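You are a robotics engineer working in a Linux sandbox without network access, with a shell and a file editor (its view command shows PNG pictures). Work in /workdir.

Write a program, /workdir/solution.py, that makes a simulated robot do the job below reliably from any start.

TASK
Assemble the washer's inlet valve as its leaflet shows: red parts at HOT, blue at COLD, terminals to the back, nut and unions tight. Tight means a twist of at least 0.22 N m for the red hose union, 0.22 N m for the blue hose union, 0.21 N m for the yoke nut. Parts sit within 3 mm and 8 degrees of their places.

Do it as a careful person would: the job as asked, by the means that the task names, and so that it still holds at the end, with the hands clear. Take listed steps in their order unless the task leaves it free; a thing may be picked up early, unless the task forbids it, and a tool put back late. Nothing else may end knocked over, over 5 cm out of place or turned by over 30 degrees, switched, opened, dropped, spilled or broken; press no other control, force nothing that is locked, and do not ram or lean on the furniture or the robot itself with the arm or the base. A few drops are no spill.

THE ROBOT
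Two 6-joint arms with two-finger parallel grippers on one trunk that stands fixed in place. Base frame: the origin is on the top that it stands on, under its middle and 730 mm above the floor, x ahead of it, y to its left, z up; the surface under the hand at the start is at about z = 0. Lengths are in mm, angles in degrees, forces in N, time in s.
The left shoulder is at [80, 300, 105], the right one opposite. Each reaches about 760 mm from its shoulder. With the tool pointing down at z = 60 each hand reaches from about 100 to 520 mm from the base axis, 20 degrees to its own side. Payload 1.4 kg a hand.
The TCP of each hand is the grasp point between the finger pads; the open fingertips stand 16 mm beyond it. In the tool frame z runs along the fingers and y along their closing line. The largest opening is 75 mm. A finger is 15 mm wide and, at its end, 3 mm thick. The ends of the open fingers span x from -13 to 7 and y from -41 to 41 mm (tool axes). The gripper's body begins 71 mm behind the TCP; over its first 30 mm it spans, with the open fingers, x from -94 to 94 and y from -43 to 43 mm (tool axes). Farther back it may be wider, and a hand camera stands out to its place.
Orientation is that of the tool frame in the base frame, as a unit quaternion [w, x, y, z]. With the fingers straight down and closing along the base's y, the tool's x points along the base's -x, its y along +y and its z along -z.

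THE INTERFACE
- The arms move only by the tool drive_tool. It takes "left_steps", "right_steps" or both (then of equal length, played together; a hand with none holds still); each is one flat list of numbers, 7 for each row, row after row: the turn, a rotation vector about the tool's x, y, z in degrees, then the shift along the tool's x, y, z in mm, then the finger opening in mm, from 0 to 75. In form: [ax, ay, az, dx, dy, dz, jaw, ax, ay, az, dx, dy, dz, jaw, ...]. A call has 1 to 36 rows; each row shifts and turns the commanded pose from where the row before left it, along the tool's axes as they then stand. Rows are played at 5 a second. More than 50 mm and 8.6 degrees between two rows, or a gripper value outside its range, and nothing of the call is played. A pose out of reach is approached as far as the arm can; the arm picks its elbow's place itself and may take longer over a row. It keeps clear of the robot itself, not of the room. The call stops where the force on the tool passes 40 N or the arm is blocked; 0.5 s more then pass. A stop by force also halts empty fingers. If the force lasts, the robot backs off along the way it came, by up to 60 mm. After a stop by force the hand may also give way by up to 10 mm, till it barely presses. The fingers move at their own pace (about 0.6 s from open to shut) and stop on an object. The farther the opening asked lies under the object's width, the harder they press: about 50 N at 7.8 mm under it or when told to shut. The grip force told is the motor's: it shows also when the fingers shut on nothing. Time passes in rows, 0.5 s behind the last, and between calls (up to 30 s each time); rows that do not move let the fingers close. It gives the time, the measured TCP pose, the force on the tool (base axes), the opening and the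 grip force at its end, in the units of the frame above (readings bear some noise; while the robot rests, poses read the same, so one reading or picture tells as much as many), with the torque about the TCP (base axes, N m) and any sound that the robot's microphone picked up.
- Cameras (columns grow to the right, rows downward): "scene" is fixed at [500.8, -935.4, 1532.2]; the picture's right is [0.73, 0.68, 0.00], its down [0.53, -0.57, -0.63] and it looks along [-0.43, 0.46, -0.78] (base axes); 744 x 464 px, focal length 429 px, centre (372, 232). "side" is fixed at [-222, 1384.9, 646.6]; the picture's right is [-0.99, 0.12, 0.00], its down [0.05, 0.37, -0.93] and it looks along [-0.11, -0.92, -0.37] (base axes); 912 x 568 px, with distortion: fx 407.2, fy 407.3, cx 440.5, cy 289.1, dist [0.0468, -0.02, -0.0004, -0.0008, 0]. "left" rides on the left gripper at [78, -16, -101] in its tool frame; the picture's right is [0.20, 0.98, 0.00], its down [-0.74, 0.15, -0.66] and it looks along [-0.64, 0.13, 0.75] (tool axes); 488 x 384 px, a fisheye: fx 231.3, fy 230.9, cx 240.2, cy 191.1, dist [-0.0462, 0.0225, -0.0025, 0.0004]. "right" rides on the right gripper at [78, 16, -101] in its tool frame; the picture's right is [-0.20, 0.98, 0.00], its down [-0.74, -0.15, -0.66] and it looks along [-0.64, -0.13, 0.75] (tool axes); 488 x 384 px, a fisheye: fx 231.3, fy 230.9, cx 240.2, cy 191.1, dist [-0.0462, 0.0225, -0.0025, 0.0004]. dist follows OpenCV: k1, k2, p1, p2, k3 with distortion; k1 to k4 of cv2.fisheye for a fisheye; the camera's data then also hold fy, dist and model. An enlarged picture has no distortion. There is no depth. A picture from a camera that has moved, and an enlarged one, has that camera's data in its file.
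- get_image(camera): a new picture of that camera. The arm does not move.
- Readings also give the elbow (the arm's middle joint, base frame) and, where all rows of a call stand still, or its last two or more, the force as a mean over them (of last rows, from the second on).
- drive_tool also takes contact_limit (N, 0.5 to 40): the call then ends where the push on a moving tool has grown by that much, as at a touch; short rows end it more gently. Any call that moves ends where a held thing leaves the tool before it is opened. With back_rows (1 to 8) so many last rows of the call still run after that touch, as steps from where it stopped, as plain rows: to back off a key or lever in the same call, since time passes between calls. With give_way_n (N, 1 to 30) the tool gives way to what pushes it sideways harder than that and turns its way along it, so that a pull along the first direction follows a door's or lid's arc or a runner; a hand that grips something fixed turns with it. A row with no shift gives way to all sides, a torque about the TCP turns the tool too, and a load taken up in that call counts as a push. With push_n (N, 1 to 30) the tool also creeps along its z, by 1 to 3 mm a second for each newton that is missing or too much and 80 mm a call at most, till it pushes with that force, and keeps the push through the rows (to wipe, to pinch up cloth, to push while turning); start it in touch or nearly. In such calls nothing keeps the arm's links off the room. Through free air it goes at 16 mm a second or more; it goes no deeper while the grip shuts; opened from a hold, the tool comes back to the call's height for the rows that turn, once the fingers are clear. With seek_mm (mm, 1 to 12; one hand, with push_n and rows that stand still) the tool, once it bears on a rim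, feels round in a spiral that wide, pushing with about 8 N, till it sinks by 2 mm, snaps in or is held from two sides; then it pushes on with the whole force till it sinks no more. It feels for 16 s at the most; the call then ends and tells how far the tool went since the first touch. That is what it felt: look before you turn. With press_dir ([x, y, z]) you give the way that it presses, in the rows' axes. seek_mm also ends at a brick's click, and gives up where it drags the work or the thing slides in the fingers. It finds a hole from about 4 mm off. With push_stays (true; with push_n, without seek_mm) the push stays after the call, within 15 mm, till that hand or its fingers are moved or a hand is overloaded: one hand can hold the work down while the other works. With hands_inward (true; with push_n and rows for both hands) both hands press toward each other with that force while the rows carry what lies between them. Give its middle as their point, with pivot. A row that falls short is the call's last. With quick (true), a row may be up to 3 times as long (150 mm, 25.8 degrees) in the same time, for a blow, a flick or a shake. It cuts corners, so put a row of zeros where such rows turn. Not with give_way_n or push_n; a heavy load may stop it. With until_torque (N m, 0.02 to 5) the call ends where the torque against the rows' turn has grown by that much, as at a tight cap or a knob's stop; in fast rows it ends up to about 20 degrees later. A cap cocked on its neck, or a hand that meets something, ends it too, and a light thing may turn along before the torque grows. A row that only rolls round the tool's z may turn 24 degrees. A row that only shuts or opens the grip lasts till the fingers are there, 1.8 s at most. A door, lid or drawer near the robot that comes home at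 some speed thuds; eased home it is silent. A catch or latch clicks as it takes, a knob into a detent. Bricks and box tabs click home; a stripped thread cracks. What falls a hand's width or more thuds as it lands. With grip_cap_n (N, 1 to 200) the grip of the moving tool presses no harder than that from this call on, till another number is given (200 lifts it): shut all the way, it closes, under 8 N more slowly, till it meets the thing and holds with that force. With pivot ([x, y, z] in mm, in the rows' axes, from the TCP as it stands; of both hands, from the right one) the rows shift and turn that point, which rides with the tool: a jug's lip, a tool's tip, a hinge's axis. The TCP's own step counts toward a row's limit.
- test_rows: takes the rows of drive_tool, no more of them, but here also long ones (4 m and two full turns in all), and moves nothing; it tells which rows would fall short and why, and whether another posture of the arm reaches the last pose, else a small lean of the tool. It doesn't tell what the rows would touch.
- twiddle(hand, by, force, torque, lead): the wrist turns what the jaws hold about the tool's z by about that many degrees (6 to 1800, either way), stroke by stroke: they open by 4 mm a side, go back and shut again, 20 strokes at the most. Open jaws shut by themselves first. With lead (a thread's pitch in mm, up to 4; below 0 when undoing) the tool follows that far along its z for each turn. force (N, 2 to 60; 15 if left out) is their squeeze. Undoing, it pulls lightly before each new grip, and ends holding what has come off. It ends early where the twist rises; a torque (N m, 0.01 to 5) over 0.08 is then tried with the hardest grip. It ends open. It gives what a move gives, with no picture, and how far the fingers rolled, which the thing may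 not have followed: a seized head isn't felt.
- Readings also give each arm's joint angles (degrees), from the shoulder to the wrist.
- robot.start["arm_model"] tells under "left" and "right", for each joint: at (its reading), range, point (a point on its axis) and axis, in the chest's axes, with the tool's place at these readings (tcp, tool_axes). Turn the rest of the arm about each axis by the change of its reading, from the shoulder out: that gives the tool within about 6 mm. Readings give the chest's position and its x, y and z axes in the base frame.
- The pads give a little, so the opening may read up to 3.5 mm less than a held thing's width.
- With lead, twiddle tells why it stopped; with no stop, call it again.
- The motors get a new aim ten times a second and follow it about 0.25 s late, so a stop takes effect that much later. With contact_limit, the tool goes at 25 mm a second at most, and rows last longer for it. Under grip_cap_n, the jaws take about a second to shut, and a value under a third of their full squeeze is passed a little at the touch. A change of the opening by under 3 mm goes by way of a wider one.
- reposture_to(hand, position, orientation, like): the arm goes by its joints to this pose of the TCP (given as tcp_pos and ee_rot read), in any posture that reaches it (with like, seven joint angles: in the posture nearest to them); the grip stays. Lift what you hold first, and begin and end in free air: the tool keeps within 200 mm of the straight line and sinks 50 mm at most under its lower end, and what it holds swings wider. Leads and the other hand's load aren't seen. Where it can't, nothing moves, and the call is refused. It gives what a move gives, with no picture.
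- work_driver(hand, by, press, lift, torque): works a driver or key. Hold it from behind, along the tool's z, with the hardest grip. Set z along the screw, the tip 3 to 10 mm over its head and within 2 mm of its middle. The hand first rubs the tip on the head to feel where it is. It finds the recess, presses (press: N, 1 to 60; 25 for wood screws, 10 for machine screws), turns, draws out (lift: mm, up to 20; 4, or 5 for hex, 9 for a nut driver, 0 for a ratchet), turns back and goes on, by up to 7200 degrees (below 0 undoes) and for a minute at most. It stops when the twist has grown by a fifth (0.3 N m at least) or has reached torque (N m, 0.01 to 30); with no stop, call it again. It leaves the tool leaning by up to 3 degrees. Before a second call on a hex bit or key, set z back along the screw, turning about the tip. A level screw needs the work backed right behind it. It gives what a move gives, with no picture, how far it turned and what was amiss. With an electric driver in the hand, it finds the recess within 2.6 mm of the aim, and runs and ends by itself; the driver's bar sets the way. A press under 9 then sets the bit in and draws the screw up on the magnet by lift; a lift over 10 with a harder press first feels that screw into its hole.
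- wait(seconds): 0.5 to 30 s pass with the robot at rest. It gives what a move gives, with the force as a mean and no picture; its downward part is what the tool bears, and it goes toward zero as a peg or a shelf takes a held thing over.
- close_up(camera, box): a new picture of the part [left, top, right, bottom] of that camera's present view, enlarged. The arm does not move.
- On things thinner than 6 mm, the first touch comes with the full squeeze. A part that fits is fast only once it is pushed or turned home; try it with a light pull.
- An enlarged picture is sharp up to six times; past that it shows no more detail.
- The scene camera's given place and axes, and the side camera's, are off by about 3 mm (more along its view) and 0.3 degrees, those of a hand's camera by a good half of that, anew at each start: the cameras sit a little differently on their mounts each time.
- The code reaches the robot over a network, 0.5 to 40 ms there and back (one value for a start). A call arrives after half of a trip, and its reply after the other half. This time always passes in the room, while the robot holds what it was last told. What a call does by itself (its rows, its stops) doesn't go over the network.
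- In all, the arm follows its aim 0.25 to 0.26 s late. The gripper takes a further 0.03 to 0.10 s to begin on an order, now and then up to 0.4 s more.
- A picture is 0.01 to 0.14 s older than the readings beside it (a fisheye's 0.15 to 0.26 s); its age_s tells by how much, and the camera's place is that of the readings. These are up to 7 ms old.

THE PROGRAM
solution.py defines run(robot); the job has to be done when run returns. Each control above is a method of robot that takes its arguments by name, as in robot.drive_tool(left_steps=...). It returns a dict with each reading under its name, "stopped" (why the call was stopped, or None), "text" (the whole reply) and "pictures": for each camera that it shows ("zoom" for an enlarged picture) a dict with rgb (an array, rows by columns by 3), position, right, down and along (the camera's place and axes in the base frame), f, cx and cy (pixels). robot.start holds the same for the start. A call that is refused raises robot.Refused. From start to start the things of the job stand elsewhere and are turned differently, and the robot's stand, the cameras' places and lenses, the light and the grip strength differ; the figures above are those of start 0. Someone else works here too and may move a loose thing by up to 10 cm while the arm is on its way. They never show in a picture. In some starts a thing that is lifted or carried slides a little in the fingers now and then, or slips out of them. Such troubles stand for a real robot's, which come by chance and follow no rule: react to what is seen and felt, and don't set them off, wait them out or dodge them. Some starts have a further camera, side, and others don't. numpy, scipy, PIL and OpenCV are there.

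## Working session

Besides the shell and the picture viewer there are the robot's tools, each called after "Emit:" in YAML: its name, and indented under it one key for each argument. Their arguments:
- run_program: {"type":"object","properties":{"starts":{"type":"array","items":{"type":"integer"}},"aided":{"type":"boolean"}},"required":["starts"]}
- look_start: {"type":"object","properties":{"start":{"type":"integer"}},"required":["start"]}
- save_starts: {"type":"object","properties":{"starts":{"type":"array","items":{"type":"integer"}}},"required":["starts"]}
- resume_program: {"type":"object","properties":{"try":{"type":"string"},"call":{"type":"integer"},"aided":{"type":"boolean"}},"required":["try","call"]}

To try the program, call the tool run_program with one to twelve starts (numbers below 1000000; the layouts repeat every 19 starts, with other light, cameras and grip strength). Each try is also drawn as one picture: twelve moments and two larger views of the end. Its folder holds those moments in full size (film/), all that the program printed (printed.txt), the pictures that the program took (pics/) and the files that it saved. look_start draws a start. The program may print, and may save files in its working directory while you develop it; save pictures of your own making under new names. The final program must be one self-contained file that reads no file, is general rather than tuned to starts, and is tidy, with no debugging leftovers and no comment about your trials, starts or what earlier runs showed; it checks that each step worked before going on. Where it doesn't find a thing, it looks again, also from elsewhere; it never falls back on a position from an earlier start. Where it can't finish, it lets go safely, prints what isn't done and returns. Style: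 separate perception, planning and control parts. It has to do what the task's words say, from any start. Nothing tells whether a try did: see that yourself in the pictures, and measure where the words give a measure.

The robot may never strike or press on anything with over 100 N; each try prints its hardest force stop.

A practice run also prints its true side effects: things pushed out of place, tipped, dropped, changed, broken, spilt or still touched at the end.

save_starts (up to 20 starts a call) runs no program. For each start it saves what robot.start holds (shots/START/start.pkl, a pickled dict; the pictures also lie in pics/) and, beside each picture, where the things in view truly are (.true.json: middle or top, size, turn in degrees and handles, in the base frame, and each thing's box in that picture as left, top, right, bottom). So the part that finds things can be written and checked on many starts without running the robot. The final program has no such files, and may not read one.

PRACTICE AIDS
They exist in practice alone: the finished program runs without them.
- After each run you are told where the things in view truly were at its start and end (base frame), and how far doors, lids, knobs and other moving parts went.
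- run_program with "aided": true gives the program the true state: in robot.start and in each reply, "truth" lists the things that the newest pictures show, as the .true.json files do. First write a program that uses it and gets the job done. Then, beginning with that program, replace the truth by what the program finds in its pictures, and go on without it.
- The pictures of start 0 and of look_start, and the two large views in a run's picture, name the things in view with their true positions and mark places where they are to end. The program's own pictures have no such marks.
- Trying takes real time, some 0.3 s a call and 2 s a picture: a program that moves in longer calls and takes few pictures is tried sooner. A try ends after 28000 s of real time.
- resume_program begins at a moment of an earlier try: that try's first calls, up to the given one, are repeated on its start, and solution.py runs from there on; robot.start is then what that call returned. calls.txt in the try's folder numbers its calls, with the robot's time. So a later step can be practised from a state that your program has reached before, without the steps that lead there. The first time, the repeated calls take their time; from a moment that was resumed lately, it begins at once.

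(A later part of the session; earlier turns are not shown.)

View /tmp/m.png

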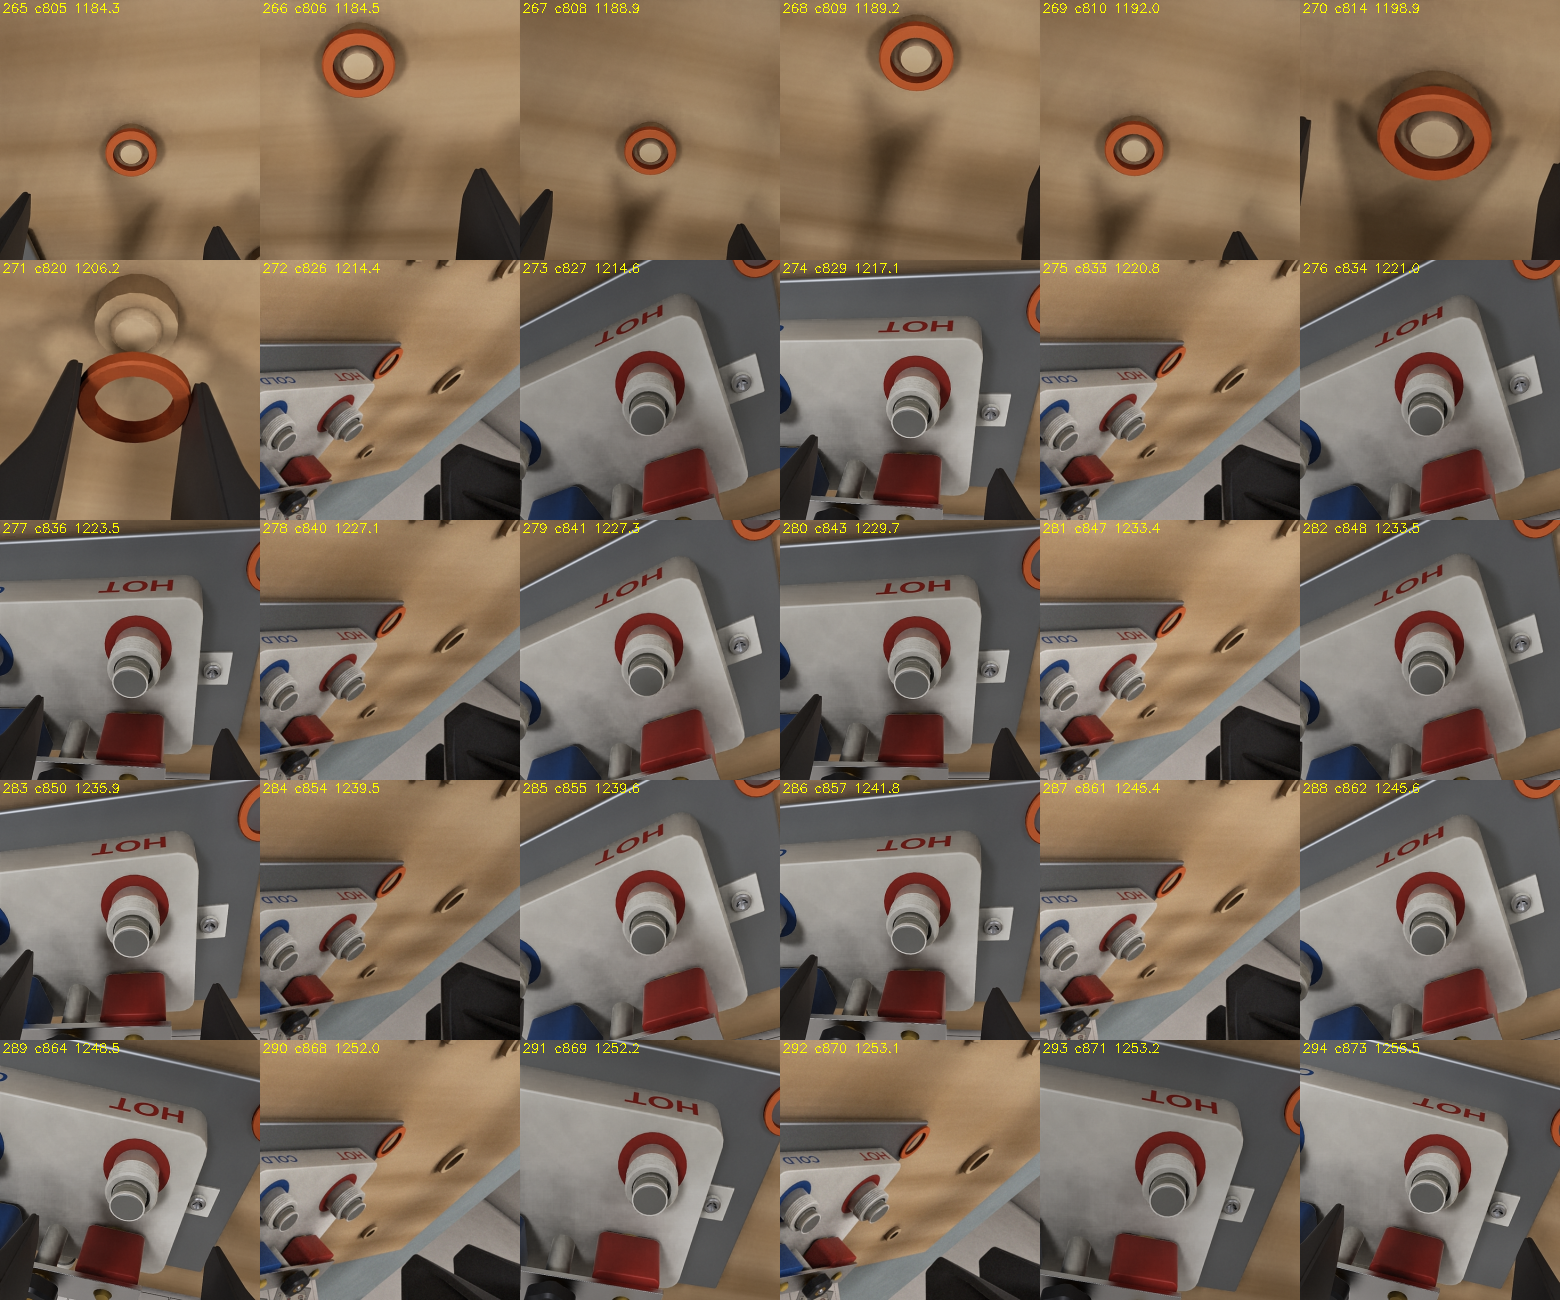

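```bash
cd /workdir; cat src/e_pictures.py src/f_finding.py
```

```text
# =============================================================================
# Perception: views, and fitting a shape to the edges in them
# =============================================================================

class Lens:
    """Projects between a camera's own frame and its pixels."""

    def __init__(self, f, centre, k=None):
        self.f, self.centre, self.k, self.fisheye = np.array(f), np.array(centre), k, k is not None

    @classmethod
    def of(cls, picture):
        f, centre = [picture['f'], picture.get('fy', picture['f'])], np.array([picture['cx'], picture['cy']])
        return cls(f, centre - 0.5, picture['dist']) if picture.get('model') == 'fisheye' else cls(f, centre - 0.2)

    def _bent(self, theta):
        return theta * np.polyval(np.r_[self.k[::-1], 1.0], theta ** 2)

    def project(self, points):
        xy, z = points[..., :2], points[..., 2:]
        if not self.fisheye:
            return self.centre + self.f * xy / np.maximum(z, 1e-3)
        return self.centre + self.f * unit(xy) * self._bent(np.arctan2(norm(xy)[..., None], z))

    def rays(self, pixels):
        xy = (np.asarray(pixels, float) - self.centre) / self.f
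        if not self.fisheye:
            return unit(np.concatenate([xy, np.ones_like(xy[..., :1])], -1))
        theta = r = norm(xy)[..., None]
        for _ in range(8):
            theta = theta + r - self._bent(theta)
        return np.concatenate([unit(xy) * np.sin(theta), np.cos(theta)], -1)


def lab_colours(rgb):
    return cv2.cvtColor(rgb.astype(np.float32) / 255, cv2.COLOR_RGB2Lab)


def colour_gradients(lab, blur):
    """The x and y gradients of lightness and of the two colour channels."""
    smooth = np.dstack([cv2.GaussianBlur(lab[..., 0], (0, 0), blur),
                        cv2.GaussianBlur(lab[..., 1:], (0, 0), max(blur, 1.2))])
    return [cv2.Sobel(smooth, cv2.CV_32F, dx, 1 - dx, scale=0.125) for dx in (1, 0)]


def clarity(gradient):
    """How clear an edge is, from 0 to 1."""
    return gradient ** 2 / (gradient ** 2 + 1)


class View:
    """A picture, where its camera stood, and the (shape, pose) pairs that may block its sight."""

    def __init__(self, rgb, lens, camera, blockers, valid):
        self.rgb, self.lens, self.camera, self.blockers = rgb, lens, camera, blockers
        self.valid = cv2.erode(np.uint8(valid), np.ones((5, 5)), borderValue=0)
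        self._gradients = {}

    @classmethod
    def whole(cls, picture, camera, blockers):
        """The view of a fisheye picture; its corners are dark."""
        lens, (rows, columns) = Lens.of(picture), np.indices(picture['rgb'].shape[:2])
        return cls(picture['rgb'], lens, camera, blockers, np.hypot(columns - lens.centre[0], rows - lens.centre[1]) < 236)

    @classmethod
    def enlarged(cls, picture, camera, blockers, axis, half_angle):
        """The view of an enlarged picture, as if the camera had been turned to look along an axis."""
        R, f = swing(UP, axis), 0.97 * picture['f'] / axis[2] ** 1.5
        size = int(2 * f * np.tan(half_angle))
        lens = Lens([f, f], [size / 2, size / 2])
        pixels = np.float32([[0, 0], [size, 0], [size, size], [0, size]]) / 2 + size / 4
        warp = cv2.getPerspectiveTransform(np.float32(Lens.of(picture).project(lens.rays(pixels) @ R.T)), pixels)
        rgb = cv2.warpPerspective(picture['rgb'], warp, (size, size), flags=cv2.INTER_CUBIC, borderMode=cv2.BORDER_REPLICATE)
        valid = cv2.warpPerspective(np.ones(picture['rgb'].shape[:2], np.uint8), warp, (size, size))
        return cls(rgb, lens, camera @ pose(R=R), blockers, valid)

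    @property
    def eye(self):
        return self.camera[:3, 3]

    def behind(self, blockers):
        view = copy(self)
        view.blockers = self.blockers + blockers
        return view

    def project(self, points):
        return self.lens.project(apply(inverse(self.camera), points))

    def rays(self, pixels):
        return rotate(self.camera, self.lens.rays(pixels))

    def on_level(self, pixels, z):
        rays = self.rays(pixels)
        return self.eye + rays * (z - self.eye[2]) / np.minimum(rays[..., 2:], -1e-3)

    def scale(self, point):
        """Pixels per mm at a point."""
        return self.lens.f[0] / norm(point - self.eye)

    def shows(self, points):
        pixels = np.clip(np.round(self.project(points)), 0, np.array(self.valid.shape[::-1]) - 1).astype(int)
        seen = (self.valid[pixels[:, 1], pixels[:, 0]] > 0) & ((points - self.eye) @ self.camera[:3, 2] > 10)
        for shape, T in self.blockers:
            back = inverse(T)
            seen[seen] = ~shape.hides(apply(back, self.eye), apply(back, points[seen]))
        return seen

    def outline(self, shape, T, spacing):
        """The visible edges of a shape: points, their pixels, normals there, and lengths in pixels."""
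        points, tangents, lengths = shape.edges(apply(inverse(T), self.eye), spacing)
        points, tangents = apply(T, points), rotate(T, tangents)
        seen = self.shows(points)
        pixels = self.project(points[seen])
        along = (self.project(points[seen] + 0.01 * tangents[seen]) - pixels) / 0.01
        return points[seen], pixels, unit(along) @ [[0, 1], [-1, 0]], norm(along) * lengths[seen]

    def edges_across(self, pixels, normals, reach):
        """Along each normal: where edges lie, and how clear each is, from 0 to 1."""
        blur = 0.7 if reach < 5 else 1.2
        if blur not in self._gradients:
            self._gradients[blur] = colour_gradients(lab_colours(self.rgb), blur)
        step = np.clip(reach / 10, 0.25, 1.0)
        offsets = np.arange(-2 * reach, 2 * reach + step, step)
        x, y = np.float32(pixels.T[..., None] + offsets * normals.T[..., None])
        gx, gy = (cv2.remap(g, x, y, cv2.INTER_CUBIC) for g in self._gradients[blur])
        nx, ny = np.float32(normals.T[..., None, None])
        across = norm(gx * nx + gy * ny) * cv2.remap(self.valid, x, y, cv2.INTER_NEAREST)
        strength = np.maximum(across - norm(gy * nx - gx * ny), 0)[:, 1:-1]
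        before, here, after = across[:, :-2], across[:, 1:-1], across[:, 2:]
        peak = (here > before) & (here >= after)
        places = offsets[1:-1] + peak * step * (before - after) / np.minimum(2 * (before + after - 2 * here), -1e-6)
        return places, peak * clarity(strength)


class EdgeSearch:
    """The edges of one view that lie near a shape's outline, and how a step of the shape moves that."""

    def __init__(self, view, shape, T, reach):
        scale = view.scale(apply(T, shape.middle))
        self.reach = np.clip(reach * scale, 2.0, 24.0)
        self.points, pixels, normals, lengths = view.outline(shape, T, max(8 / scale, shape.radius / 40))
        self.weights = np.minimum(lengths / 8, 1)
        moved = view.project(self.points[:, None] + 0.01 * np.eye(3)) - pixels[:, None]
        slopes = np.sum(moved * normals[:, None], 2) / 0.01
        self.jacobian = np.c_[slopes, np.radians(np.cross(self.points - T[:3, 3], slopes))]
        if len(pixels):
            self.places, self.clarity = view.edges_across(pixels, normals, self.reach)

    def pull(self, step, narrowing):
        """Where the edges draw each outline point after a step, how firmly, and how well it lies on one."""
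        spread = max(self.reach * narrowing, 0.6)
        shares = self.clarity * np.exp(-0.5 * ((self.places - (self.jacobian @ step)[:, None]) / spread) ** 2)
        total = shares.sum(1)
        firmness = self.weights * total / (total + 0.15) / spread ** 2
        return (shares * self.places).sum(1) / (total + 1e-9), firmness, shares.max(1)


class Fit:
    """The pose at which a shape best lies on the edges in some views.

    doubt is the covariance of the guess; reaches tell how far edges are sought, pass by pass.
    score is the share of the outline that lies on edges; information is the inverse covariance.
    """

    def __init__(self, shape, guess, views, doubt, reaches=(2.0, 1.0, 0.5, 0.3), start=None):
        self.pose, self.score = guess if start is None else start, 0.0
        self.information = prior = np.linalg.inv(doubt)
        for reach in reaches:
            searches = [EdgeSearch(view, shape, self.pose, reach) for view in views]
            searches = [search for search in searches if search.weights.sum() > 3]
            if not searches:
                self.score = 0.0
                return
            J, step = np.vstack([search.jacobian for search in searches]), np.zeros(6)
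            held_back = prior @ difference(guess, self.pose)
            for narrowing in np.geomspace(1, 0.25, 7):
                targets, firmness, matches = np.hstack([search.pull(step, narrowing) for search in searches])
                self.information = (J.T * firmness) @ J + prior
                step = np.linalg.solve(self.information, (J.T * firmness) @ targets + held_back)
            self.pose = nudged(self.pose, step)
            self.score = np.average(matches, weights=np.hstack([search.weights for search in searches]))


def doubt(shift, angle, axes=np.eye(3)):
    """The covariance of a pose from its standard deviations along and about some axes."""
    basis = np.kron(np.eye(2), axes[:3, :3])
    return basis @ np.diag(np.r_[np.broadcast_to(shift, 3), np.broadcast_to(angle, 3)] ** 2.0) @ basis.T


# =============================================================================
# Perception: finding things
# =============================================================================

def camera_mount(picture, read_tool, opening):
    """The camera's pose in the tool frame, set right by where it sees the fingers."""
    axes = Rotation.from_matrix(np.column_stack([picture[key] for key in ('right', 'down', 'along')])).as_matrix()
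    told = inverse(read_tool) @ pose(picture['position'], axes)
    fit = Fit(fingers(opening), np.eye(4), [View.whole(picture, told, [])], doubt(3, 0.1), (2.5, 1.5, 1, 0.7))
    return inverse(fit.pose) @ told if fit.score > 0.3 else told


CONVINCING = 0.54

# Each paint as the logarithms of its red and of its blue over its green.
PAINTS = {'wood': (0.24, -0.33), 'grey': (0.03, -0.03), 'yellow': (0.2, -0.66), 'orange': (0.62, -0.54),
          'red': (0.85, -0.2), 'blue': (-0.3, 0.4)}


class Clues:
    """A view's edges by direction, and its paints, on a grid of cells; known outlines are left out."""

    CELL, RIM, DIRECTIONS = 0.7, 95, np.arange(0, 180, 15)

    def __init__(self, view, point, known=()):
        self.view, self.cell = view, self.CELL * view.scale(point)
        rgb, valid = (cv2.resize(image, None, fx=1 / self.cell, fy=1 / self.cell, interpolation=cv2.INTER_AREA)
                      for image in (view.rgb, view.valid))
        gx, gy = colour_gradients(lab_colours(rgb), 0.7)
        across = np.float32([norm(gx * cos(a) + gy * sin(a)) for a in self.DIRECTIONS])
        self.size, counted = np.array(valid.shape[::-1]), np.array([valid] * len(across))
        for shape, T in known:
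            _, pixels, normals, _ = view.outline(shape, T, 1.5)
            for cell, direction in zip(self.cells(pixels).tolist(), self.directions(normals)):
                for k in range(direction - 2, direction + 3):
                    cv2.circle(counted[k % len(counted)], cell, 5, 0, -1)
        self.edges = clarity(np.maximum(across - 1.5 * np.roll(across, 6, 0), 0)) * counted
        logs, brightness = np.log(cv2.GaussianBlur(rgb, (0, 0), 0.7) + 6.0), rgb.max(-1)
        nearest = norm((logs[..., ::2] - logs[..., 1:2])[:, :, None] - list(PAINTS.values())).argmin(-1)
        self.paints = {name: nearest == k for k, name in enumerate(PAINTS)}
        grey, dark = self.paints['grey'], brightness < 0.6 * np.percentile(brightness, 75)
        self.paints.update(black=dark, grey=grey & (brightness > 0.4 * np.percentile(brightness, 75)), steel=grey & (brightness > 40))
        layers = [*enumerate(self.edges - 0.25 * counted), *((name, (mask - 0.7) * valid) for name, mask in self.paints.items())]
        self.layers = {key: np.pad(np.float32(layer), self.RIM) for key, layer in layers}

    def cells(self, pixels):
        return np.clip((pixels + 0.5) / self.cell, 0, self.size - 1).astype(int)

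    def directions(self, normals):
        return np.round(heading(normals) / 15).astype(int) % len(self.DIRECTIONS)

    def patches(self, shape, T):
        """Cells, paints and areas of a shape's visible skin. Steel mirrors its surroundings unless it faces up."""
        points, normals, paints = shape.skin
        eye = apply(inverse(T), self.view.eye)
        facing = np.sum(normals * unit(eye - points), 1)
        seen = (facing > 0.3) & ((paints != 'steel') | (rotate(T, normals)[:, 2] > 0.8))
        seen[seen] = ~shape.hides(eye, points[seen]) & self.view.shows(apply(T, points[seen]))
        return self.cells(self.view.project(apply(T, points[seen]))), paints[seen], facing[seen] * PATCH ** 2

    def likeness(self, kind, T):
        """The share of a part's main paint that shows where it should."""
        cells, paints, areas = self.patches(kind.shape, T)
        areas = areas * (paints == kind.paint)
        return self.paints[kind.paint][cells[:, 1], cells[:, 0]] @ areas / max(areas.sum(), 1)

    def painted_area(self, paint, point, radius):
        (x, y), (rows, columns) = self.cells(self.view.project(point)), np.indices(self.size[::-1])
        return self.paints[paint][np.hypot(columns - x, rows - y) < radius / self.CELL].sum() * self.CELL ** 2

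    def slide(self, shape, T, reach):
        """The evidence for a shape at its best place on the same level within reach, and its pose there."""
        view, reach = self.view, min(int(reach / self.CELL), self.RIM)
        _, pixels, normals, lengths = view.outline(shape, T, 2.5)
        cells, paints, areas = self.patches(shape, T)
        total = np.zeros((2 * reach + 1, 2 * reach + 1), np.float32)
        for (x, y), key, weight in zip(np.vstack([self.cells(pixels), cells]) + self.RIM, [*self.directions(normals), *paints],
                                       np.float32(np.r_[lengths / self.cell * self.CELL, 0.1 * areas])):
            total += weight * self.layers[key][y - reach:y + reach + 1, x - reach:x + reach + 1]
        middle, (row, column) = apply(T, shape.middle), np.unravel_index(total.argmax(), total.shape)
        place = view.on_level(view.project(middle) + self.cell * np.array([column - reach, row - reach]), middle[2])
        return total.max(), shifted(T, place - middle)

    def busy_pixels(self):
        """Pixels round which edges run in more than one direction, the busiest first."""
        sums = np.array([cv2.GaussianBlur(np.maximum(layer - 0.3, 0), (0, 0), 5 / self.CELL) for layer in np.float32(self.edges)])
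        busy = sums.sum(0) - np.abs(np.tensordot(np.exp(2j * np.radians(self.DIRECTIONS)), sums, 1))
        rows, columns = np.nonzero((busy > 0.22) & (busy == cv2.dilate(busy, np.ones((21, 21)))))
        return (np.c_[columns, rows][np.argsort(-busy[rows, columns])] + 0.5) * self.cell - 0.5


def best_fit(shape, guess, views, covariance, enough, reaches=(2, 1, 0.5, 0.3)):
    """A fit from the guess; unless that scores enough, also from the likeliest poses within the doubt."""
    best = Fit(shape, guess, views, covariance, reaches)
    reach, scatter = 3 * np.sqrt(np.diag(covariance)[:3].max()), RANDOM.multivariate_normal(np.zeros(6), covariance, 30)
    for view in views:
        if best.score < enough:
            clues = Clues(view, apply(guess, shape.middle))
            slid = [clues.slide(shape, T, reach) for T in [guess, *nudged(guess, scatter)]]
            for _, start in slid[:1] + sorted(slid[1:], key=lambda found: -found[0])[:4]:
                fit = Fit(shape, guess, views, covariance, reaches, start)
                best = fit if fit.score > best.score + 0.02 else best
    return best


def unexplained(view, point, bench):
    """Points round which a view shows more than the fixtures would, the most striking first."""
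    pixels = Clues(view, point, [(VALVE, bench.valve), (BOARD, bench.board), (RESTS, bench.board)]).busy_pixels()
    pixels = pixels[view.behind([bench.leaflet, (STAND_WITH_SHOULDERS, np.eye(4))]).shows(view.on_level(pixels, 0))]
    high, low = view.on_level(pixels, VALVE_TOP + 8), view.on_level(pixels, BOARD_TOP + 10)
    return np.where((bench.ground.height(high) >= VALVE_TOP)[:, None], high, low)


def attitudes(kind, tilts):
    """Poses of a part that cover all its looks at some tilts, each with its lowest point at height 0."""
    spins = np.arange(0, kind.period, min(15, 400 / kind.shape.radius) if kind.period > 15 else 15)
    poses = pose(R=np.array([turn('z', a) @ turn('x', tilt) @ turn('z', b) for tilt in tilts
                             for a in np.linspace(0, 360, int(sin(tilt) * 20) + 1, endpoint=False)
                             for b in (range(0, kind.period, 90) if tilt == 90 else spins - a)]))
    return grounded(kind, poses)


def supported(kind, T, level, ground):
    """Whether there is ground at this level under a part's lowest points."""
    vertices = apply(T, kind.shape.vertices)
    foot = vertices[vertices[:, 2] < vertices[:, 2].min() + 1]
    return level in ground.heights_near(foot.mean(0), 3 + 0.7 * norm(foot - foot.mean(0)).max())


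def guesses(clues, kind, point, ground, standing):
    """The likeliest poses of a part near a point: standing, or else lying or leaning on a ledge."""
    view, shape, found = clues.view, kind.shape, []
    reach = 8 + 0.9 * shape.radius
    levels = ground.heights_near(point, reach + 15) & {0, BOARD_TOP, REST_TOP, VALVE_TOP}
    for level in levels:
        leans = [lean for lean in (20, 42) if level < max(levels) and sin(lean) * shape.radius < 20]
        tilts = [0] if standing else [*kind.rests[1:], *leans]
        for T in raised(attitudes(kind, tilts), level) if tilts else []:
            middle = apply(T, shape.middle)
            evidence, T = clues.slide(shape, shifted(T, view.on_level(view.project(point), middle[2]) - middle), reach)
            if supported(kind, T, level, ground):
                found.append((evidence, T))
    return [T for _, T in sorted(found, key=lambda guess: -guess[0])[:4]]


def recognise(view, point, kinds, bench, known, expected=None, leeway=10):
    """The part that best accounts for what a view shows near a point, beside the known shapes; or None.

    A part that is expected there is known by its outline alone, all others by their paint too.
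    """
    clues = Clues(view.behind(known), point, known + [(VALVE, bench.valve), (BOARD, bench.board)])
    kinds = [kind for kind in kinds
             if clues.painted_area(kind.paint, point, kind.shape.radius + 10) > 0.15 * kind.shape.radius ** 2]

    def appraise(kind, guess, by_outline):
        shape, level = kind.shape, tilt(guess) < 3
        fit = Fit(shape, guess, [clues.view], doubt((3, 3, 1), (0.3, 0.3, 8) if level else 4), (2, 1, 0.6, 0.4))
        evidence, trust = clues.slide(shape, fit.pose, 0)[0], fit.score - (0 if level else 0.12)
        clear = fit.score > 0.4 and evidence > (2 if level else 25) + 0.05 * shape.radius ** 2
        alike = by_outline and trust > CONVINCING or clues.likeness(kind, fit.pose) > np.clip(1 - fit.score, 0.35, 0.55)
        there = norm(view.project(apply(fit.pose, kind.cloud)) - view.project(point)).min() < leeway * view.scale(point)
        return [(evidence * trust, Thing(kind, fit.pose, trust))] if clear and alike and there else []

    found, best = [], None
    for guess in [expected.pose, clues.slide(expected.kind.shape, expected.pose, 8)[1]] if expected else []:
        found += appraise(expected.kind, guess, True)
    for standing in (True, False):
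        for kind in kinds:
            for guess in guesses(clues, kind, point, bench.ground, standing):
                found += appraise(kind, guess, False)
        best = max(found, key=lambda merit_and_thing: merit_and_thing[0], default=(0, None))[1]
        if best and best.trust > CONVINCING:
            break
    return best


def blobs(mask, least):
    stats, middles = cv2.connectedComponentsWithStats(np.uint8(mask))[2:]
    return middles[1:][stats[1:, cv2.CC_STAT_AREA] >= least]


def find_valve(view, shape):
    """Fits the valve's shape wherever a red and a blue patch lie as far apart as the rings of its inlets."""
    r, g, b = np.moveaxis(cv2.GaussianBlur(view.rgb, (0, 0), 0.8) + 1.0, 2, 0)
    reds = view.on_level(blobs((r > 2.0 * g) & (r > 45), 15), VALVE_TOP)
    blues = view.on_level(blobs((b > 1.7 * r) & (b > 45), 15), VALVE_TOP)
    best = None
    for red in reds[norm(reds - view.eye) < 480]:
        for blue in blues[np.abs(norm(blues - red) - 2 * INLET_Y) < 25]:
            guess = pose((red + blue) / 2, turn('z', heading(red - blue) - 90)) @ pose([-INLET_X, 0, 0])
            fit = best_fit(shape, guess, [view], doubt((12, 12, 8), 4), 0.7, (6, 3, 1.5, 1))
            best = fit if best is None or fit.score > best.score else best
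    return best if best is not None and best.score > 0.45 else None


def find_leaflet(views, guess):
    starts = guess @ pose(np.column_stack(grid([0, 20], range(-96, 97, 16), [0])))
    best = max((Fit(LEAFLET, guess, views, doubt((15, 40, 4), (0.5, 1, 3)), (12, 8, 5), start) for start in starts),
               key=lambda fit: fit.score)
    return best if best.score > 0.55 else None
```

```bash
cd /workdir; cat src/d_catalogue.py; ls dev; cat mk.sh; cat dev/x6.py
```

```text
# =============================================================================
# Models: the valve on its board, the parts, and the steps of the leaflet
# =============================================================================

# The valve's frame lies in the middle of its top face: x to the back, y towards HOT.
VALVE_TOP, BOARD_TOP, REST_TOP = 48, 12, 20
SOCKET_X, SOCKET_Y, INLET_X, INLET_Y, INLET_TOP, STUD_TOP = 30.0, 40.0, -30.0, 45.0, 22.66, 60.7
HOT, COLD = 1, -1

VALVE = Shape(
    [box((-56, 56), (-77.9, 77.9), (-25.4, 0.1), corner=9.9), box((-74.2, 74.2), (-114.4, 114.4), (-27.45, -26.85)),
     lathe([(6.85, 0), (6.85, 37.6), (2.9, 37.6), (2.9, STUD_TOP)], x=SOCKET_X),
     rod(np.array([56.0, 0, -13]), np.array([79.0, 0, -13]), 7.5)]
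    + [lathe([(12.37, 0.87), (12.37, 10.4), (13.19, 11.4), (13.19, 21.55), (12.07, INLET_TOP)], x=INLET_X, y=y)
       for y in (INLET_Y, -INLET_Y)],
    [line for side in (HOT, COLD) for line in (circle(13.73, 0, SOCKET_X, side * SOCKET_Y),
                                               circle(18, 0.87, INLET_X, side * INLET_Y),
                                               circle(9.65, INLET_TOP, INLET_X, side * INLET_Y))])
BOARD = Shape([box((-205, 125), (-440, 440), (-48, -36))], [rounded(165, 440, 0, -36, x=-40)])
RINGS = [(x, side * y, r, z) for side in (HOT, COLD)
         for x, y, r, z in ((59, 250, 10.5, -28), (-37, 281, 13.5, -28), (-130, 190, 11, -28), (-130, 190, 7, -23))]
RESTS = Shape([box((-159, -121), (y - 3.5, y + 3.5), (-36, -28)) for y in (55, 96)]
              + [lathe([(r - 4, -36), (r, -36), (r, z), (r - 4, z)], x=x, y=y, hollow=True) for x, y, r, z in RINGS],
              [circle(radius, z, x, y) for x, y, r, z in RINGS for radius in (r, r - 4)])

# The leaflet leans back behind the board; its frame lies on the table under the middle of its lower edge.
LEANING, BEHIND_BOARD = pose([0, 0, 5], turn('y', 30)), pose([134, 0, -VALVE_TOP])
LEAFLET = Shape([Solid(apply(LEANING, box((0, 1), (-210, 210), (0, 297)).rings))],
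                [apply(LEANING, [[0, -110, 13], [0, -200, 13], [0, -200, 73], [0, -110, 73]])])


def leaflet_room(margin):
    """The room that the leaflet takes up with its prop, and a margin to each side."""
    return Shape([Solid([rounded(150 - 0.29 * z, 210 + margin, 0, z, 144 + 0.29 * z) for z in range(0, 300, 22)])])


# Where the fingers may take a part: a span along its axis, its width there, the headings of the tool and its greatest
# lean from the axis, the squeeze in N, whether the part keeps its pose in it, what counts against the hold, and how far
# the closing fingers draw the part along their line.
Hold = namedtuple('Hold', 'low high width headings lean squeeze exact drawback draw', defaults=((0,), 180, 30, True, 0, 0))


def grips_for(holds):
    """The tool's poses in a part's frame that some holds allow, and the hold of each."""
    grips, owners = [], []
    for hold in holds:
        yaw, lean = grid(hold.headings, [lean for lean in range(-175, 181, 5) if abs(lean) <= hold.lean])
        slack = (hold.high - hold.low) / 2 - FINGERTIP_HALF_WIDTH * np.abs(sin(lean))
        z = (hold.low + hold.high) / 2 - slack * np.clip(2 * cos(lean), -1, 1)
        tips = rotate(turn('z', yaw), np.c_[3.5 * sin(lean), 0 * z, z])
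        grips += list(pose(tips, hand_axes(yaw, lean)) @ pose(-FINGERTIP))
        owners += [hold] * len(z)
    return np.array(grips), owners


class Kind:
    """A kind of part; its frame lies in the middle of its foot.

    rests: the tilts at which it can lie on a level; period: the spin after which it looks alike.
    """

    def __init__(self, name, solids, lines, holds, rests, period=15):
        self.name, self.shape, self.rests, self.period = name, Shape(solids, lines), rests, period
        self.height, self.cloud = self.shape.vertices[:, 2].max(), self.shape.cloud(3)
        self.paint = Counter(self.shape.skin[2]).most_common(1)[0][0]
        foot = self.shape.vertices[self.shape.vertices[:, 2] < 0.1]
        self.tipping = arctan(np.abs(foot[:, 1]).max(initial=4), self.cloud[:, 2].mean())
        self.grips, self.holds = grips_for(holds)

    def respun(self, T, like):
        """The pose that looks just as T does and is spun most like another."""
        spun = heading(upright(inverse(T) @ like)[:3, 0])
        return T @ spin(spun if self.period <= 15 else spun - wrap(spun, self.period))


def grounded(kind, poses):
    """Poses of a part, each moved to have its lowest point at height 0."""
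    return raised(poses, -apply(poses, np.vstack([kind.shape.vertices, [0, 0, 0]]))[..., 2].min(-1))


DIAPHRAGM = Kind('diaphragm',
                 [lathe([(12.65, 0), (12.9, 0.55), (12.9, 7.9)], 'black'),
                  lathe([(8.24, 7.9), (8.24, 14.85), (7.6, 15.5), (5.27, 15.5), (5.27, 7.9)], 'grey')],
                 [circle(8.24, 7.9), circle(8.24, 14.85), circle(5.27, 15.5), circle(5.27, 7.9)],
                 [Hold(10.3, 16, 16.5, lean=35), Hold(1, 12, 25.8)], (0, 122, 180))
PLUNGER = Kind('plunger', [lathe([(4, 0), (4.96, 0.9), (4.96, 27), (4.02, 28.1)], 'steel')],
               [circle(4.96, 27), circle(4.02, 28.1)], [Hold(14, 27, 10)], (0, 90))
GUIDE = Kind('plunger guide',
             [lathe([(16.48, 0), (16.48, 4), (11.36, 4), (11.36, 35.95), (9.96, 38.3), (4.96, 38.3), (4.96, 44), (4, 45.8)],
                    'yellow')],
             [circle(16.48, 0), circle(8.5, 0), circle(16.48, 4), circle(9.96, 38.3), circle(4, 45.8)],
             [Hold(18, 36, 22.7)], (0, 98))
YOKE = Kind('coil yoke', [box((-12.9, 12.9), (-61.7, 61.7), (3.7, 4), 'steel')],
            [circle(5.65, 4, 0, 39.9), circle(5.65, 4, 0, -39.9), circle(3.6, 4)],
            [Hold(-3, 4, 26, (90,), 50), Hold(0.6, 4, 26, (90,), 30, drawback=3)], (0,), period=180)
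NUT = Kind('yoke nut',
           [lathe([(7, 0), (7.7, 0.8), (7.7, 5.7)], 'yellow'),
            Solid([circle(r, z, lobes=0.75) for r, z in ((13.7, 5.7), (13.7, 15), (12, 16.9))], 'black')],
           [circle(5.55, 16.9, lobes=0.3), circle(3.3, 16.9)], [Hold(6, 16, 25.6, squeeze=45)], (0, 55, 90, 180), period=60)
BANDS = [(z, z + 1.65) for z in (4, 12.85, 21.7, 28.6)]
STRAINER = Kind('strainer',
                [lathe([(5.9, 0), (8.25, 4), (8.25, 29.35), (7.7, 31.1)], 'steel')]
                + [lathe([(8.6, low), (8.6, high)]) for low, high in BANDS],
                [circle(8.6, z) for band in BANDS for z in band] + [circle(7.7, 31.1)], [Hold(20, 30, 17)], (0, 90, 180))
WASHER = Kind('hose washer',
              [lathe([(8.9, 0), (12.3, 0), (12.67, 0.4), (12.67, 3.4), (12.15, 3.95), (8.9, 3.95)], 'orange', hollow=True)],
              [circle(8.9, 3.95), circle(8.9, 0.02)], [Hold(0.6, 3.9, 25, lean=20, squeeze=3)], (0,))
COILS, UNIONS = {}, {}
for _side, _colour in ((HOT, 'red'), (COLD, 'blue')):
    COILS[_side] = Kind(f'{_colour} coil',
                        [Solid([rounded(19 - d, 19 - d, 5.1 - d, z) for d, z in ((0.4, 0), (0, 0.4), (0, 33.55), (0.4, 33.95))],
                               _colour),
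                         box((19, 25.6), (-10.6, 10.6), (8, 23.9), 'black'),
                         *(box((25.6, 34), ys, (15.45, 16.25), 'yellow') for ys in ((-8.5, -2.5), (2.5, 8.5)))],
                        [circle(11.93, 33.95), rounded(18.8, 18.8, 5.1, 33.85)], [Hold(18, 30, 38, (0, 180))], (0, 90), period=360)
    UNIONS[_side] = Kind(f'{_colour} hose union',
                         [lathe([(18, 0), (18.35, 14.6), (17.3, 17.6)], _colour),
                          lathe([(13.95, 17.7), (13.95, 21.7), (5.8, 24.5), (7.25, 28.5), (7.25, 39.8), (6, 44.8)], 'yellow')],
                         [circle(13.95, 17.75), circle(13.95, 21.7), circle(4.45, 44.8), circle(14.2, 0)], [Hold(3, 15, 36)], (0, 113))
COIL_UNDER_YOKE = Hold(26, 33, 38, (90, 270), 35, squeeze=10)
KINDS = [DIAPHRAGM, PLUNGER, GUIDE, YOKE, NUT, STRAINER, WASHER, *COILS.values(), *UNIONS.values()]


class Step:
    """One part's place on the valve.

    entry: how far over its seat the part first meets what it goes onto; onto: the step that put that there;
    drop: how far over its seat the fingers have to let go; thread, pitch and twist: of its thread, if any;
    clamps: the steps whose parts can no longer be turned after it;
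    home: the height over its seat under which it is past all that it could catch on.
    """

    def __init__(self, name, kind, seat, entry, onto=None, drop=0.0, thread=0.0, pitch=0.0, twist=0.0, clamps=()):
        self.name, self.kind, self.seat, self.entry, self.onto = name, kind, pose(seat), entry, onto
        self.drop, self.thread, self.pitch, self.twist, self.clamps = drop, thread, pitch, twist, clamps
        self.home = (entry + drop) / 2 if drop else thread + 1.5


def leaflet_steps():
    sockets, inlets = [], []
    for side, label in ((HOT, 'HOT'), (COLD, 'COLD')):
        x, y = SOCKET_X, side * SOCKET_Y
        diaphragm = Step(f'diaphragm at {label}', DIAPHRAGM, (x, y, -7.5), 7.5)
        plunger = Step(f'plunger at {label}', PLUNGER, (x, y, 0.4), 7.6, diaphragm)
        guide = Step(f'plunger guide at {label}', GUIDE, (x, y, 0), 28.4, plunger)
        sockets.append([diaphragm, plunger, guide, Step(f'coil at {label}', COILS[side], (x, y, 4), 41.8, guide)])
        x, y = INLET_X, side * INLET_Y
        strainer = Step(f'strainer at {label}', STRAINER, (x, y, 0.5), 22.2, drop=4)
        washer = Step(f'washer at {label}', WASHER, (x, y, INLET_TOP), 9, strainer, drop=2)
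        union = Step(f'hose union at {label}', UNIONS[side], (x, y, 12.7), 18.8, washer, thread=6.5, pitch=2.2, twist=0.22)
        inlets.append([strainer, washer, union])
    return [*(step for pair in zip(*sockets) for step in pair),
            Step('yoke', YOKE, (SOCKET_X, 0, 38.3), STUD_TOP - 38.3),
            Step('yoke nut', NUT, (SOCKET_X, 0, 42.5), STUD_TOP - 42.5, thread=7, pitch=1.0, twist=0.21,
                 clamps=[stack[-1] for stack in sockets]),
            *(step for pair in zip(*inlets) for step in pair)]


STEPS = leaflet_steps()


class Thing:
    """A part that has been found. trust: how well its picture fitted; step: the one it was fitted in, if any."""

    def __init__(self, kind, T, trust):
        self.kind, self.pose, self.trust, self.step = kind, T, trust, None

    @property
    def middle(self):
        return apply(self.pose, self.kind.shape.middle)

    def overlaps(self, other):
        points = apply(inverse(self.pose) @ other.pose, other.kind.cloud)
        return norm(self.middle - other.middle) < 13 or self.kind.shape.contains(points).sum() > 3


class Bench:
    """What is known to stand on the table. The board's frame is the valve's as it was first found."""

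    def __init__(self, valve):
        self.valve, self.board, self.things = valve, valve, []
        self.place_leaflet(valve @ BEHIND_BOARD, margin=55)

    def place_leaflet(self, seen, margin):
        self.leaflet = leaflet_room(margin), levelled(seen, 0)
        self.ground = Relief(self.fixtures())

    def fixtures(self):
        return [(STAND, np.eye(4)), (VALVE, self.valve), (BOARD, self.board), (RESTS, self.board), self.leaflet]

    def move_valve(self, seen):
        valve = levelled(seen, VALVE_TOP)
        for thing in self.things:
            if thing.step:
                thing.pose = valve @ inverse(self.valve) @ thing.pose
        self.valve = valve

    def shapes(self, without=None):
        return self.fixtures() + [(thing.kind.shape, thing.pose) for thing in self.things if thing is not without]

    def assembly(self, without=None):
        """The valve with the parts on it, in its own frame."""
        return combined([(VALVE, np.eye(4))] + [(thing.kind.shape, inverse(self.valve) @ thing.pose)
                                                for thing in self.things if thing.step and thing is not without])

    def fitted(self, step):
        return next((thing for thing in self.things if thing.step is step), None)

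    def seat(self, step):
        return self.valve @ step.seat

    def height_over_seat(self, part, step):
        return part.pose[2, 3] - self.seat(step)[2, 3]

    def way_in(self, step, height):
        """Where a part belongs at some height over its seat: it follows the lean of what it passes over."""
        seat, base = self.seat(step), self.fitted(step.onto) if step.onto and not step.thread else None
        if base is None:
            return raised(seat, height)
        foot, top = (apply(base.pose, [[0, 0, 0], [0, 0, base.kind.height]]) - seat[:3, 3]) * [1, 1, 0]
        share = np.clip(height / step.entry, 0, 1)
        return shifted(seat, share * top + (0 if step.drop else 1 - share) * foot + height * UP)

    def next_step(self):
        return next((step for step in STEPS if not self.fitted(step)), None)

    def missing(self, trust=0.0):
        return Counter(step.kind for step in STEPS) - Counter(thing.kind for thing in self.things if thing.trust >= trust)

    def candidates(self, kind):
        """The most trusted loose parts of a kind, no more than are still needed."""
        needed = sum(step.kind is kind and not self.fitted(step) for step in STEPS)
        return sorted((thing for thing in self.things if thing.kind is kind and not thing.step),
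                      key=lambda thing: -thing.trust)[:needed]

    def believed(self, trust):
        """The fitted parts, and those candidates that were seen well enough."""
        return [thing for thing in self.things if thing.step or thing.trust >= trust and thing in self.candidates(thing.kind)]

    def distrust_loose_parts(self, factor):
        for thing in self.things:
            if not thing.step:
                thing.trust *= factor

    def enter(self, found):
        """Adds a part, unless one that was seen better stands in its place."""
        rivals = [thing for thing in self.things if not thing.step and thing.overlaps(found)]
        if all(thing.trust < found.trust for thing in rivals):
            same = next((thing for thing in rivals if thing.kind is found.kind), found)
            same.pose, same.trust = found.pose, found.trust
            self.things = [thing for thing in self.things if thing not in rivals] + [same]

    def forget(self, things):
        self.things = [thing for thing in self.things if thing not in things]

    def is_seated(self, part, step, slack=0.0):
        """Whether a part is in its place, or no more than slack over it."""
        off = inverse(self.seat(step)) @ part.pose
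        spun = abs(wrap(heading(upright(off)[:3, 0]), part.kind.period)) if part.kind.period > 90 else 0
        return norm(off[:2, 3]) < 2.5 and -3 < off[2, 3] < 2.3 + slack and tilt(off) < 9 and spun < 4.5


aimed.py
base0.py
bundle.py
coils.py
data.py
det.py
ed.py
eng.py
feas.py
kin0.py
kin1.py
lib.py
lint.py
m1.py
mont.py
p1.py
parts0.py
pics.py
pm.py
refine.py
scores.py
show.py
sim.py
t1.py
t2.py
t3.py
t4.py
t5.py
t6.py
t7.py
t8.py
tail_log.py
tries.py
twist.py
u1.py
u2.py
u3.py
u4.py
util0.py
v1.py
v2.py
v3.py
v4.py
w1.py
w10.py
w11.py
w12.py
w13.py
w14.py
w15.py
w16.py
w17.py
w18.py
w19.py
w2.py
w20.py
w21.py
w22.py
w23.py
w24.py
w25.py
w26.py
w27.py
w28.py
w29.py
w3.py
w30.py
w31.py
w32.py
w33.py
w34.py
w35.py
w36.py
w37.py
w38.py
w39.py
w4.py
w40.py
w41.py
w5.py
w6.py
w7.py
w8.py
w9.py
x1.py
x10.py
x11.py
x12.py
x13.py
x2.py
x3.py
x4.py
x5.py
x6.py
x7.py
x8.py
x9.py
#!/bin/bash
# mk.sh TAIL 'todo' [snapshot file]
cd /workdir; python3 - "$@" <<'P' > /tmp/conf.py
import sys,base64,zlib,pickle
print('TODO =',sys.argv[2])
if len(sys.argv)>3:
    b=open(sys.argv[3],'rb').read();print('SNAP =',repr(base64.b64encode(zlib.compress(b))));print('call',pickle.loads(b)['call'],file=sys.stderr)
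P
./build.sh dev/tail_log.py $1 /tmp/conf.py
def true_state(*names):
    V = STATION[0].bench.valve
    print('    TRUE', [(t['name'], t['centre'], t['yaw'], t['tilt'], t['foot_top_z']) for t in SPY[0].truth if t['name'] in names and norm(np.array(t['centre']) - V[:3, 3]) < 100])
def _head(job, step): print('==', step.name, clock()); dump()
def _foot(job, r, _, step): print('   seated at', difference(job.bench.fitted(step).pose, job.bench.seat(step))); true_state(step.kind.name, 'valve body')
wrap_method(Job, 'install', _foot, _head)
wrap_method(Job, 'plan', lambda job, tr, _, part, *a: print('   plan', tr.arm.name, 'final' if tr.final else 'staging', 'at', part.pose[:3, 3].round(), 'tilt', round(tilt(part.pose)), 'lean', round(180 - tilt(tr.grip)), 'stroke', tr.stroke, tr.arm.readings_for(part.pose @ tr.grip).round(), tr.arm.readings_for(tr.goal @ tr.grip).round()))
wrap_method(Arm, 'press', lambda arm, r, T, f, **k: print('     press', k or '', difference(arm.tool, T)[:3], info(arm)), lambda arm, f, **k: arm.tool)
wrap_method(Hands, 'gauge', lambda h, r, _, arm, step: print('    gauge', round(r, 1), difference(arm.load.pose, h.bench.way_in(step, r))[:2], round(tilt(arm.load.pose), 1)))
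wrap_method(Arm, 'wriggle', lambda arm, r, T, *a: print('     wriggle', a[0], difference(arm.tool, T)[:3], info(arm)), lambda arm, *a: arm.tool)
wrap_method(Scout, 'survey', lambda s, *a: print('   survey done; missing', [k.name for k in s.bench.missing().elements()], len(s.bench.things), clock()))
_find_leaflet = find_leaflet
def find_leaflet(views, guess):
    f = _find_leaflet(views, guess); print('   leaflet', len(views), f and (round(f.score, 2), difference(f.pose, guess)), clock()); return f
def _probe(hands, r, _, part, step, tr):
    arm = tr.arm; STACK.append('probe')
    for k in range(TODO.get('probe', 0)):
        arm.swivel(hands.bench.seat(step), -2.5, rest=2, **arm.pushing(8))
        if arm.twist_about(hands.bench.seat(step)) > 1.3: break
    STACK.pop()
wrap_method(Hands, 'screw', _probe)
wrap_method(Job, 'skew', lambda job, r, _, arm, coil: (print('   skew', coil.kind.name, round(r, 1), clock()), true_state(coil.kind.name)))
def _disturb(job, step):
    if not TODO.pop('skew', 0): return
    arm = job.scout.look_at_seat(step)
    coil = job.bench.fitted(step.clamps[int(SPY[0].t * 10) % 2]); job.skew(arm, coil)
    tr = plan_squaring(job.station.arms, job.bench, coil); job.come_over(coil, tr)
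    job.hands.turn_back(coil, tr._replace(goal=tr.goal @ spin([12, -12, 7, -18][int(SPY[0].t * 10) % 4]))); job.hands.withdraw(coil.step, tr); coil.pose = tr.goal
wrap_method(Job, 'square_up', None, _disturb, tag=True)
wrap_method(Station, 'reach', lambda s, r, _, arm, tool, *a: r or print('   NO ROUTE', arm.name, arm.q.round(), arm.readings_for(tool).round(), clock()))
_run = run
def run(robot):
    if 'steps' in TODO: Bench.next_step = lambda self: next((STEPS[i] for i in TODO['steps'] if not self.fitted(STEPS[i])), None)
    try: _run(Spy(robot))
    except Exception: print(traceback.format_exc())
    print('end', clock()); dump()
```

```bash
cd /workdir; cat dev/tail_log.py; cat dev/scores.py; cat dev/x12.py; ls runs | awk -F_ '{print $1}' | uniq -c | tail -22 | tr '\n' ' '; ls runs/048_start18 | head -20; du -sh runs; df -h /workdir | tail -1
```

```text
# ---- development only ----
import pickle, resource, time, traceback
np.set_printoptions(precision=2, suppress=True, linewidth=170)
LOG, NCALL, CALLS, STACK, T0 = [], [0], [], ['-'], time.time()
say, OUT = print, open('out.txt', 'w')
def print(*a): say(*a, file=OUT, flush=True)
class Spy:
    def __init__(s, robot):
        s.robot, s.start, s.Refused, s.base, s.t = robot, robot.start, robot.Refused, 0, 0
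        s.truth = robot.start.get('truth', []); SPY.append(s)
    def __getattr__(s, name):
        def call(**kw):
            NCALL[0] += 1
            s.last = r = getattr(s.robot, name)(**kw)
            if name == 'close_up': ZOOMS[0] += 1
            if 't' in r: s.t = r['t']
            if 'pictures' in r and r['pictures']: s.truth = r.get('truth', [])
            if r.get('stopped'): print('      [%d] stopped:' % (s.base + NCALL[0]), 'touch' if 'as much as was asked' in r['stopped'] else r['stopped'][:110])
            lines = [l for l in r.get('text', '').split('\n') if not l.startswith(('left_', 'right_', 't:', 'chest')) and 'joints allow' not in l and 'stops so far' not in l and l != r.get('stopped')]
            if lines and name not in ('get_image', 'close_up'): print('      [%d]' % (s.base + NCALL[0]), name, ' | '.join(lines)[:300])
            return r
        return call
SPY, STATION, ZOOMS = [], [], [0]
def info(arm): return f"F {arm.read('contact_force')} M {arm.read('ft_torque')} w {arm.opening} ff {arm.read('finger_force')}"
def wrap_method(cls, name, after=None, before=None, tag=False):
    method = getattr(cls, name)
    def wrapped(self, *a, **k):
        if tag: STACK.append(name)
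        try:
            state = before(self, *a, **k) if before else None
            r = method(self, *a, **k)
            if after: after(self, r, state, *a, **k)
            return r
        finally:
            if tag: STACK.pop()
    setattr(cls, name, wrapped)
def _picture(arm, v, _, *a):
    data = dict(list(arm.robot.last['pictures'].values())[0])
    del data['rgb']
    b = STATION[0].bench; o = STATION[0].other(arm)
    LOG.append(dict(zoom=ZOOMS[0] - 1, tag=STACK[-1], data=data, side=arm.side, q=arm.q, opening=arm.opening, mount=arm.mount, tool=arm.tool, call=NCALL[0], t=arm.robot.t,
                    other=(o.q, o.tool, o.opening), valve=b and b.valve, board=b and b.board, leaflet=b and b.leaflet[1], truth=arm.robot.last.get('truth'), args=a, fits=[],
                    things=b and [(t.kind.name, t.pose, t.step and STEPS.index(t.step)) for t in b.things]))
    v.index = len(LOG) - 1; LOG[-1]['aimed'] = (inverse(arm.tool @ arm.mount) @ v.camera)[:3, 2], np.arctan(v.lens.centre[0] / v.lens.f[0])
wrap_method(Arm, 'close_up', _picture)
wrap_method(Station, '__init__', lambda s, *a: STATION.append(s))
def _line(arm, r, _, goal, *a, **k):
    if STACK[-1] in ('insert', 'set_down', 'screw') or k.get('contact_limit'): print('     line', STACK[-1], difference(arm.tool, goal), info(arm))
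wrap_method(Arm, 'line', _line)
wrap_method(Arm, 'squeeze', lambda arm, *a: print('     shut', info(arm)))
wrap_method(Arm, 'swivel', lambda arm, r, T, axis, deg, **k: print('     swivel', round(deg, 1), '->', round(difference(arm.tool, T)[5], 1), 'twist', round(arm.twist_about(axis), 2), info(arm), arm.load and difference(arm.load.pose, axis)[:3]), lambda arm, *a, **k: arm.tool)
_best_fit = best_fit
def best_fit(shape, guess, views, *a):
    f = _best_fit(shape, guess, views, *a)
    name = ([k.name for k in KINDS if k.shape is shape] + ['valve'])[0]
    idx = [getattr(v, 'index', -1) for v in views]
    print('    fit', STACK[-1], name, idx, round(f.score, 2), difference(f.pose, guess))
    for v in views:
        if hasattr(v, 'index'): LOG[v.index]['fits'].append((name, f.pose, v.camera, f.score, idx))
    return f
_recognise = recognise
def recognise(view, point, kinds, bench, known, hints=None, leeway=10):
    t = time.time(); f = _recognise(view, point, kinds, bench, known, hints, leeway); r = f and (f.kind, f.pose); e = LOG[view.index]; e['found'] = r and (r[0].name, r[1]); e['kinds'] = [k.name for k in kinds]; e['hints'] = hints and hints.pose
    if r: e['fits'].append((r[0].name, r[1], view.camera, f.trust, [view.index]))
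    print('    recognise', view.index, point.round(), r and (r[0].name, r[1][:3, 3].round(1), round(tilt(r[1])), round(float(e['fits'][-1][3]), 2)), f'{time.time() - t:.1f}s')
    return f
def _anch(self, arm, part, width, f=Scout.anchored_view):
    c, V = arm.correction, self.bench.valve; v = f(self, arm, part, width)
    print('    anchor', arm.name, v.index, difference(arm.correction @ inverse(c) @ V, V), 'VALVE MOVED %s' % difference(self.bench.valve, V) if V is not self.bench.valve else '')
    return v
Scout.anchored_view = _anch
for _n in ('get_bearings', 'survey', 'examine', 'confirm', 'find_again'): wrap_method(Scout, _n, tag=True)
for _n in ('install', 'check_base', 'recover'): wrap_method(Job, _n, tag=True)
for _n in ('pick', 'check_load', 'set_down', 'insert', 'withdraw', 'screw'): wrap_method(Hands, _n, tag=True)
def clock(): return f'call {NCALL[0]} t {SPY[0].t} real {time.time() - T0:.0f} cpu {time.process_time():.0f} pics {len(LOG)} MB {resource.getrusage(0).ru_maxrss // 1000}'
def dump(**more):
    pickle.dump(dict(log=LOG, **more), open('log.pkl', 'wb'))
from lib import *
R={}
for name in sorted(os.listdir('../runs')):
    if not name.startswith(tuple(sys.argv[1:])): continue
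    for i,e in enumerate(load_log(name)['log']):
        for n,T,cam,sc,idx in e['fits']:
            if idx[0]==i and e['tag'] not in('examine','survey','get_bearings'): R.setdefault(n.replace('red ','').replace('blue ',''),[]).append((round(float(sc),2),name[1:3]+'_'+name[9:],i,e['tag'][:7]))
for k,v in R.items():
    v.sort();print(k,len(v),'median',v[len(v)//2][0],' '.join(f'{a}:{b}/{c}{d}' for a,b,c,d in v[:9]))


wrap_method(Job, 'plan', lambda job, tr, _, part, *a: print('     draw', tr.hold.draw, 'width', tr.hold.width, 'freedom', freedom(tr.arm.side, tr.arm.readings_for(part.pose @ tr.grip)).round(1)))
      2 028       1 029       2 030       4 031       4 032       1 033       4 034       4 035       6 036      10 037      12 038      12 039      12 040       1 041       2 042       6 043      12 044       1 045       1 046       6 047       4 048      12 049 calls.txt
film
film.png
log.pkl
out.txt
pics
printed.txt
solution.py
14G	runs
/dev/vda        252G   16G   66G  20% /
```

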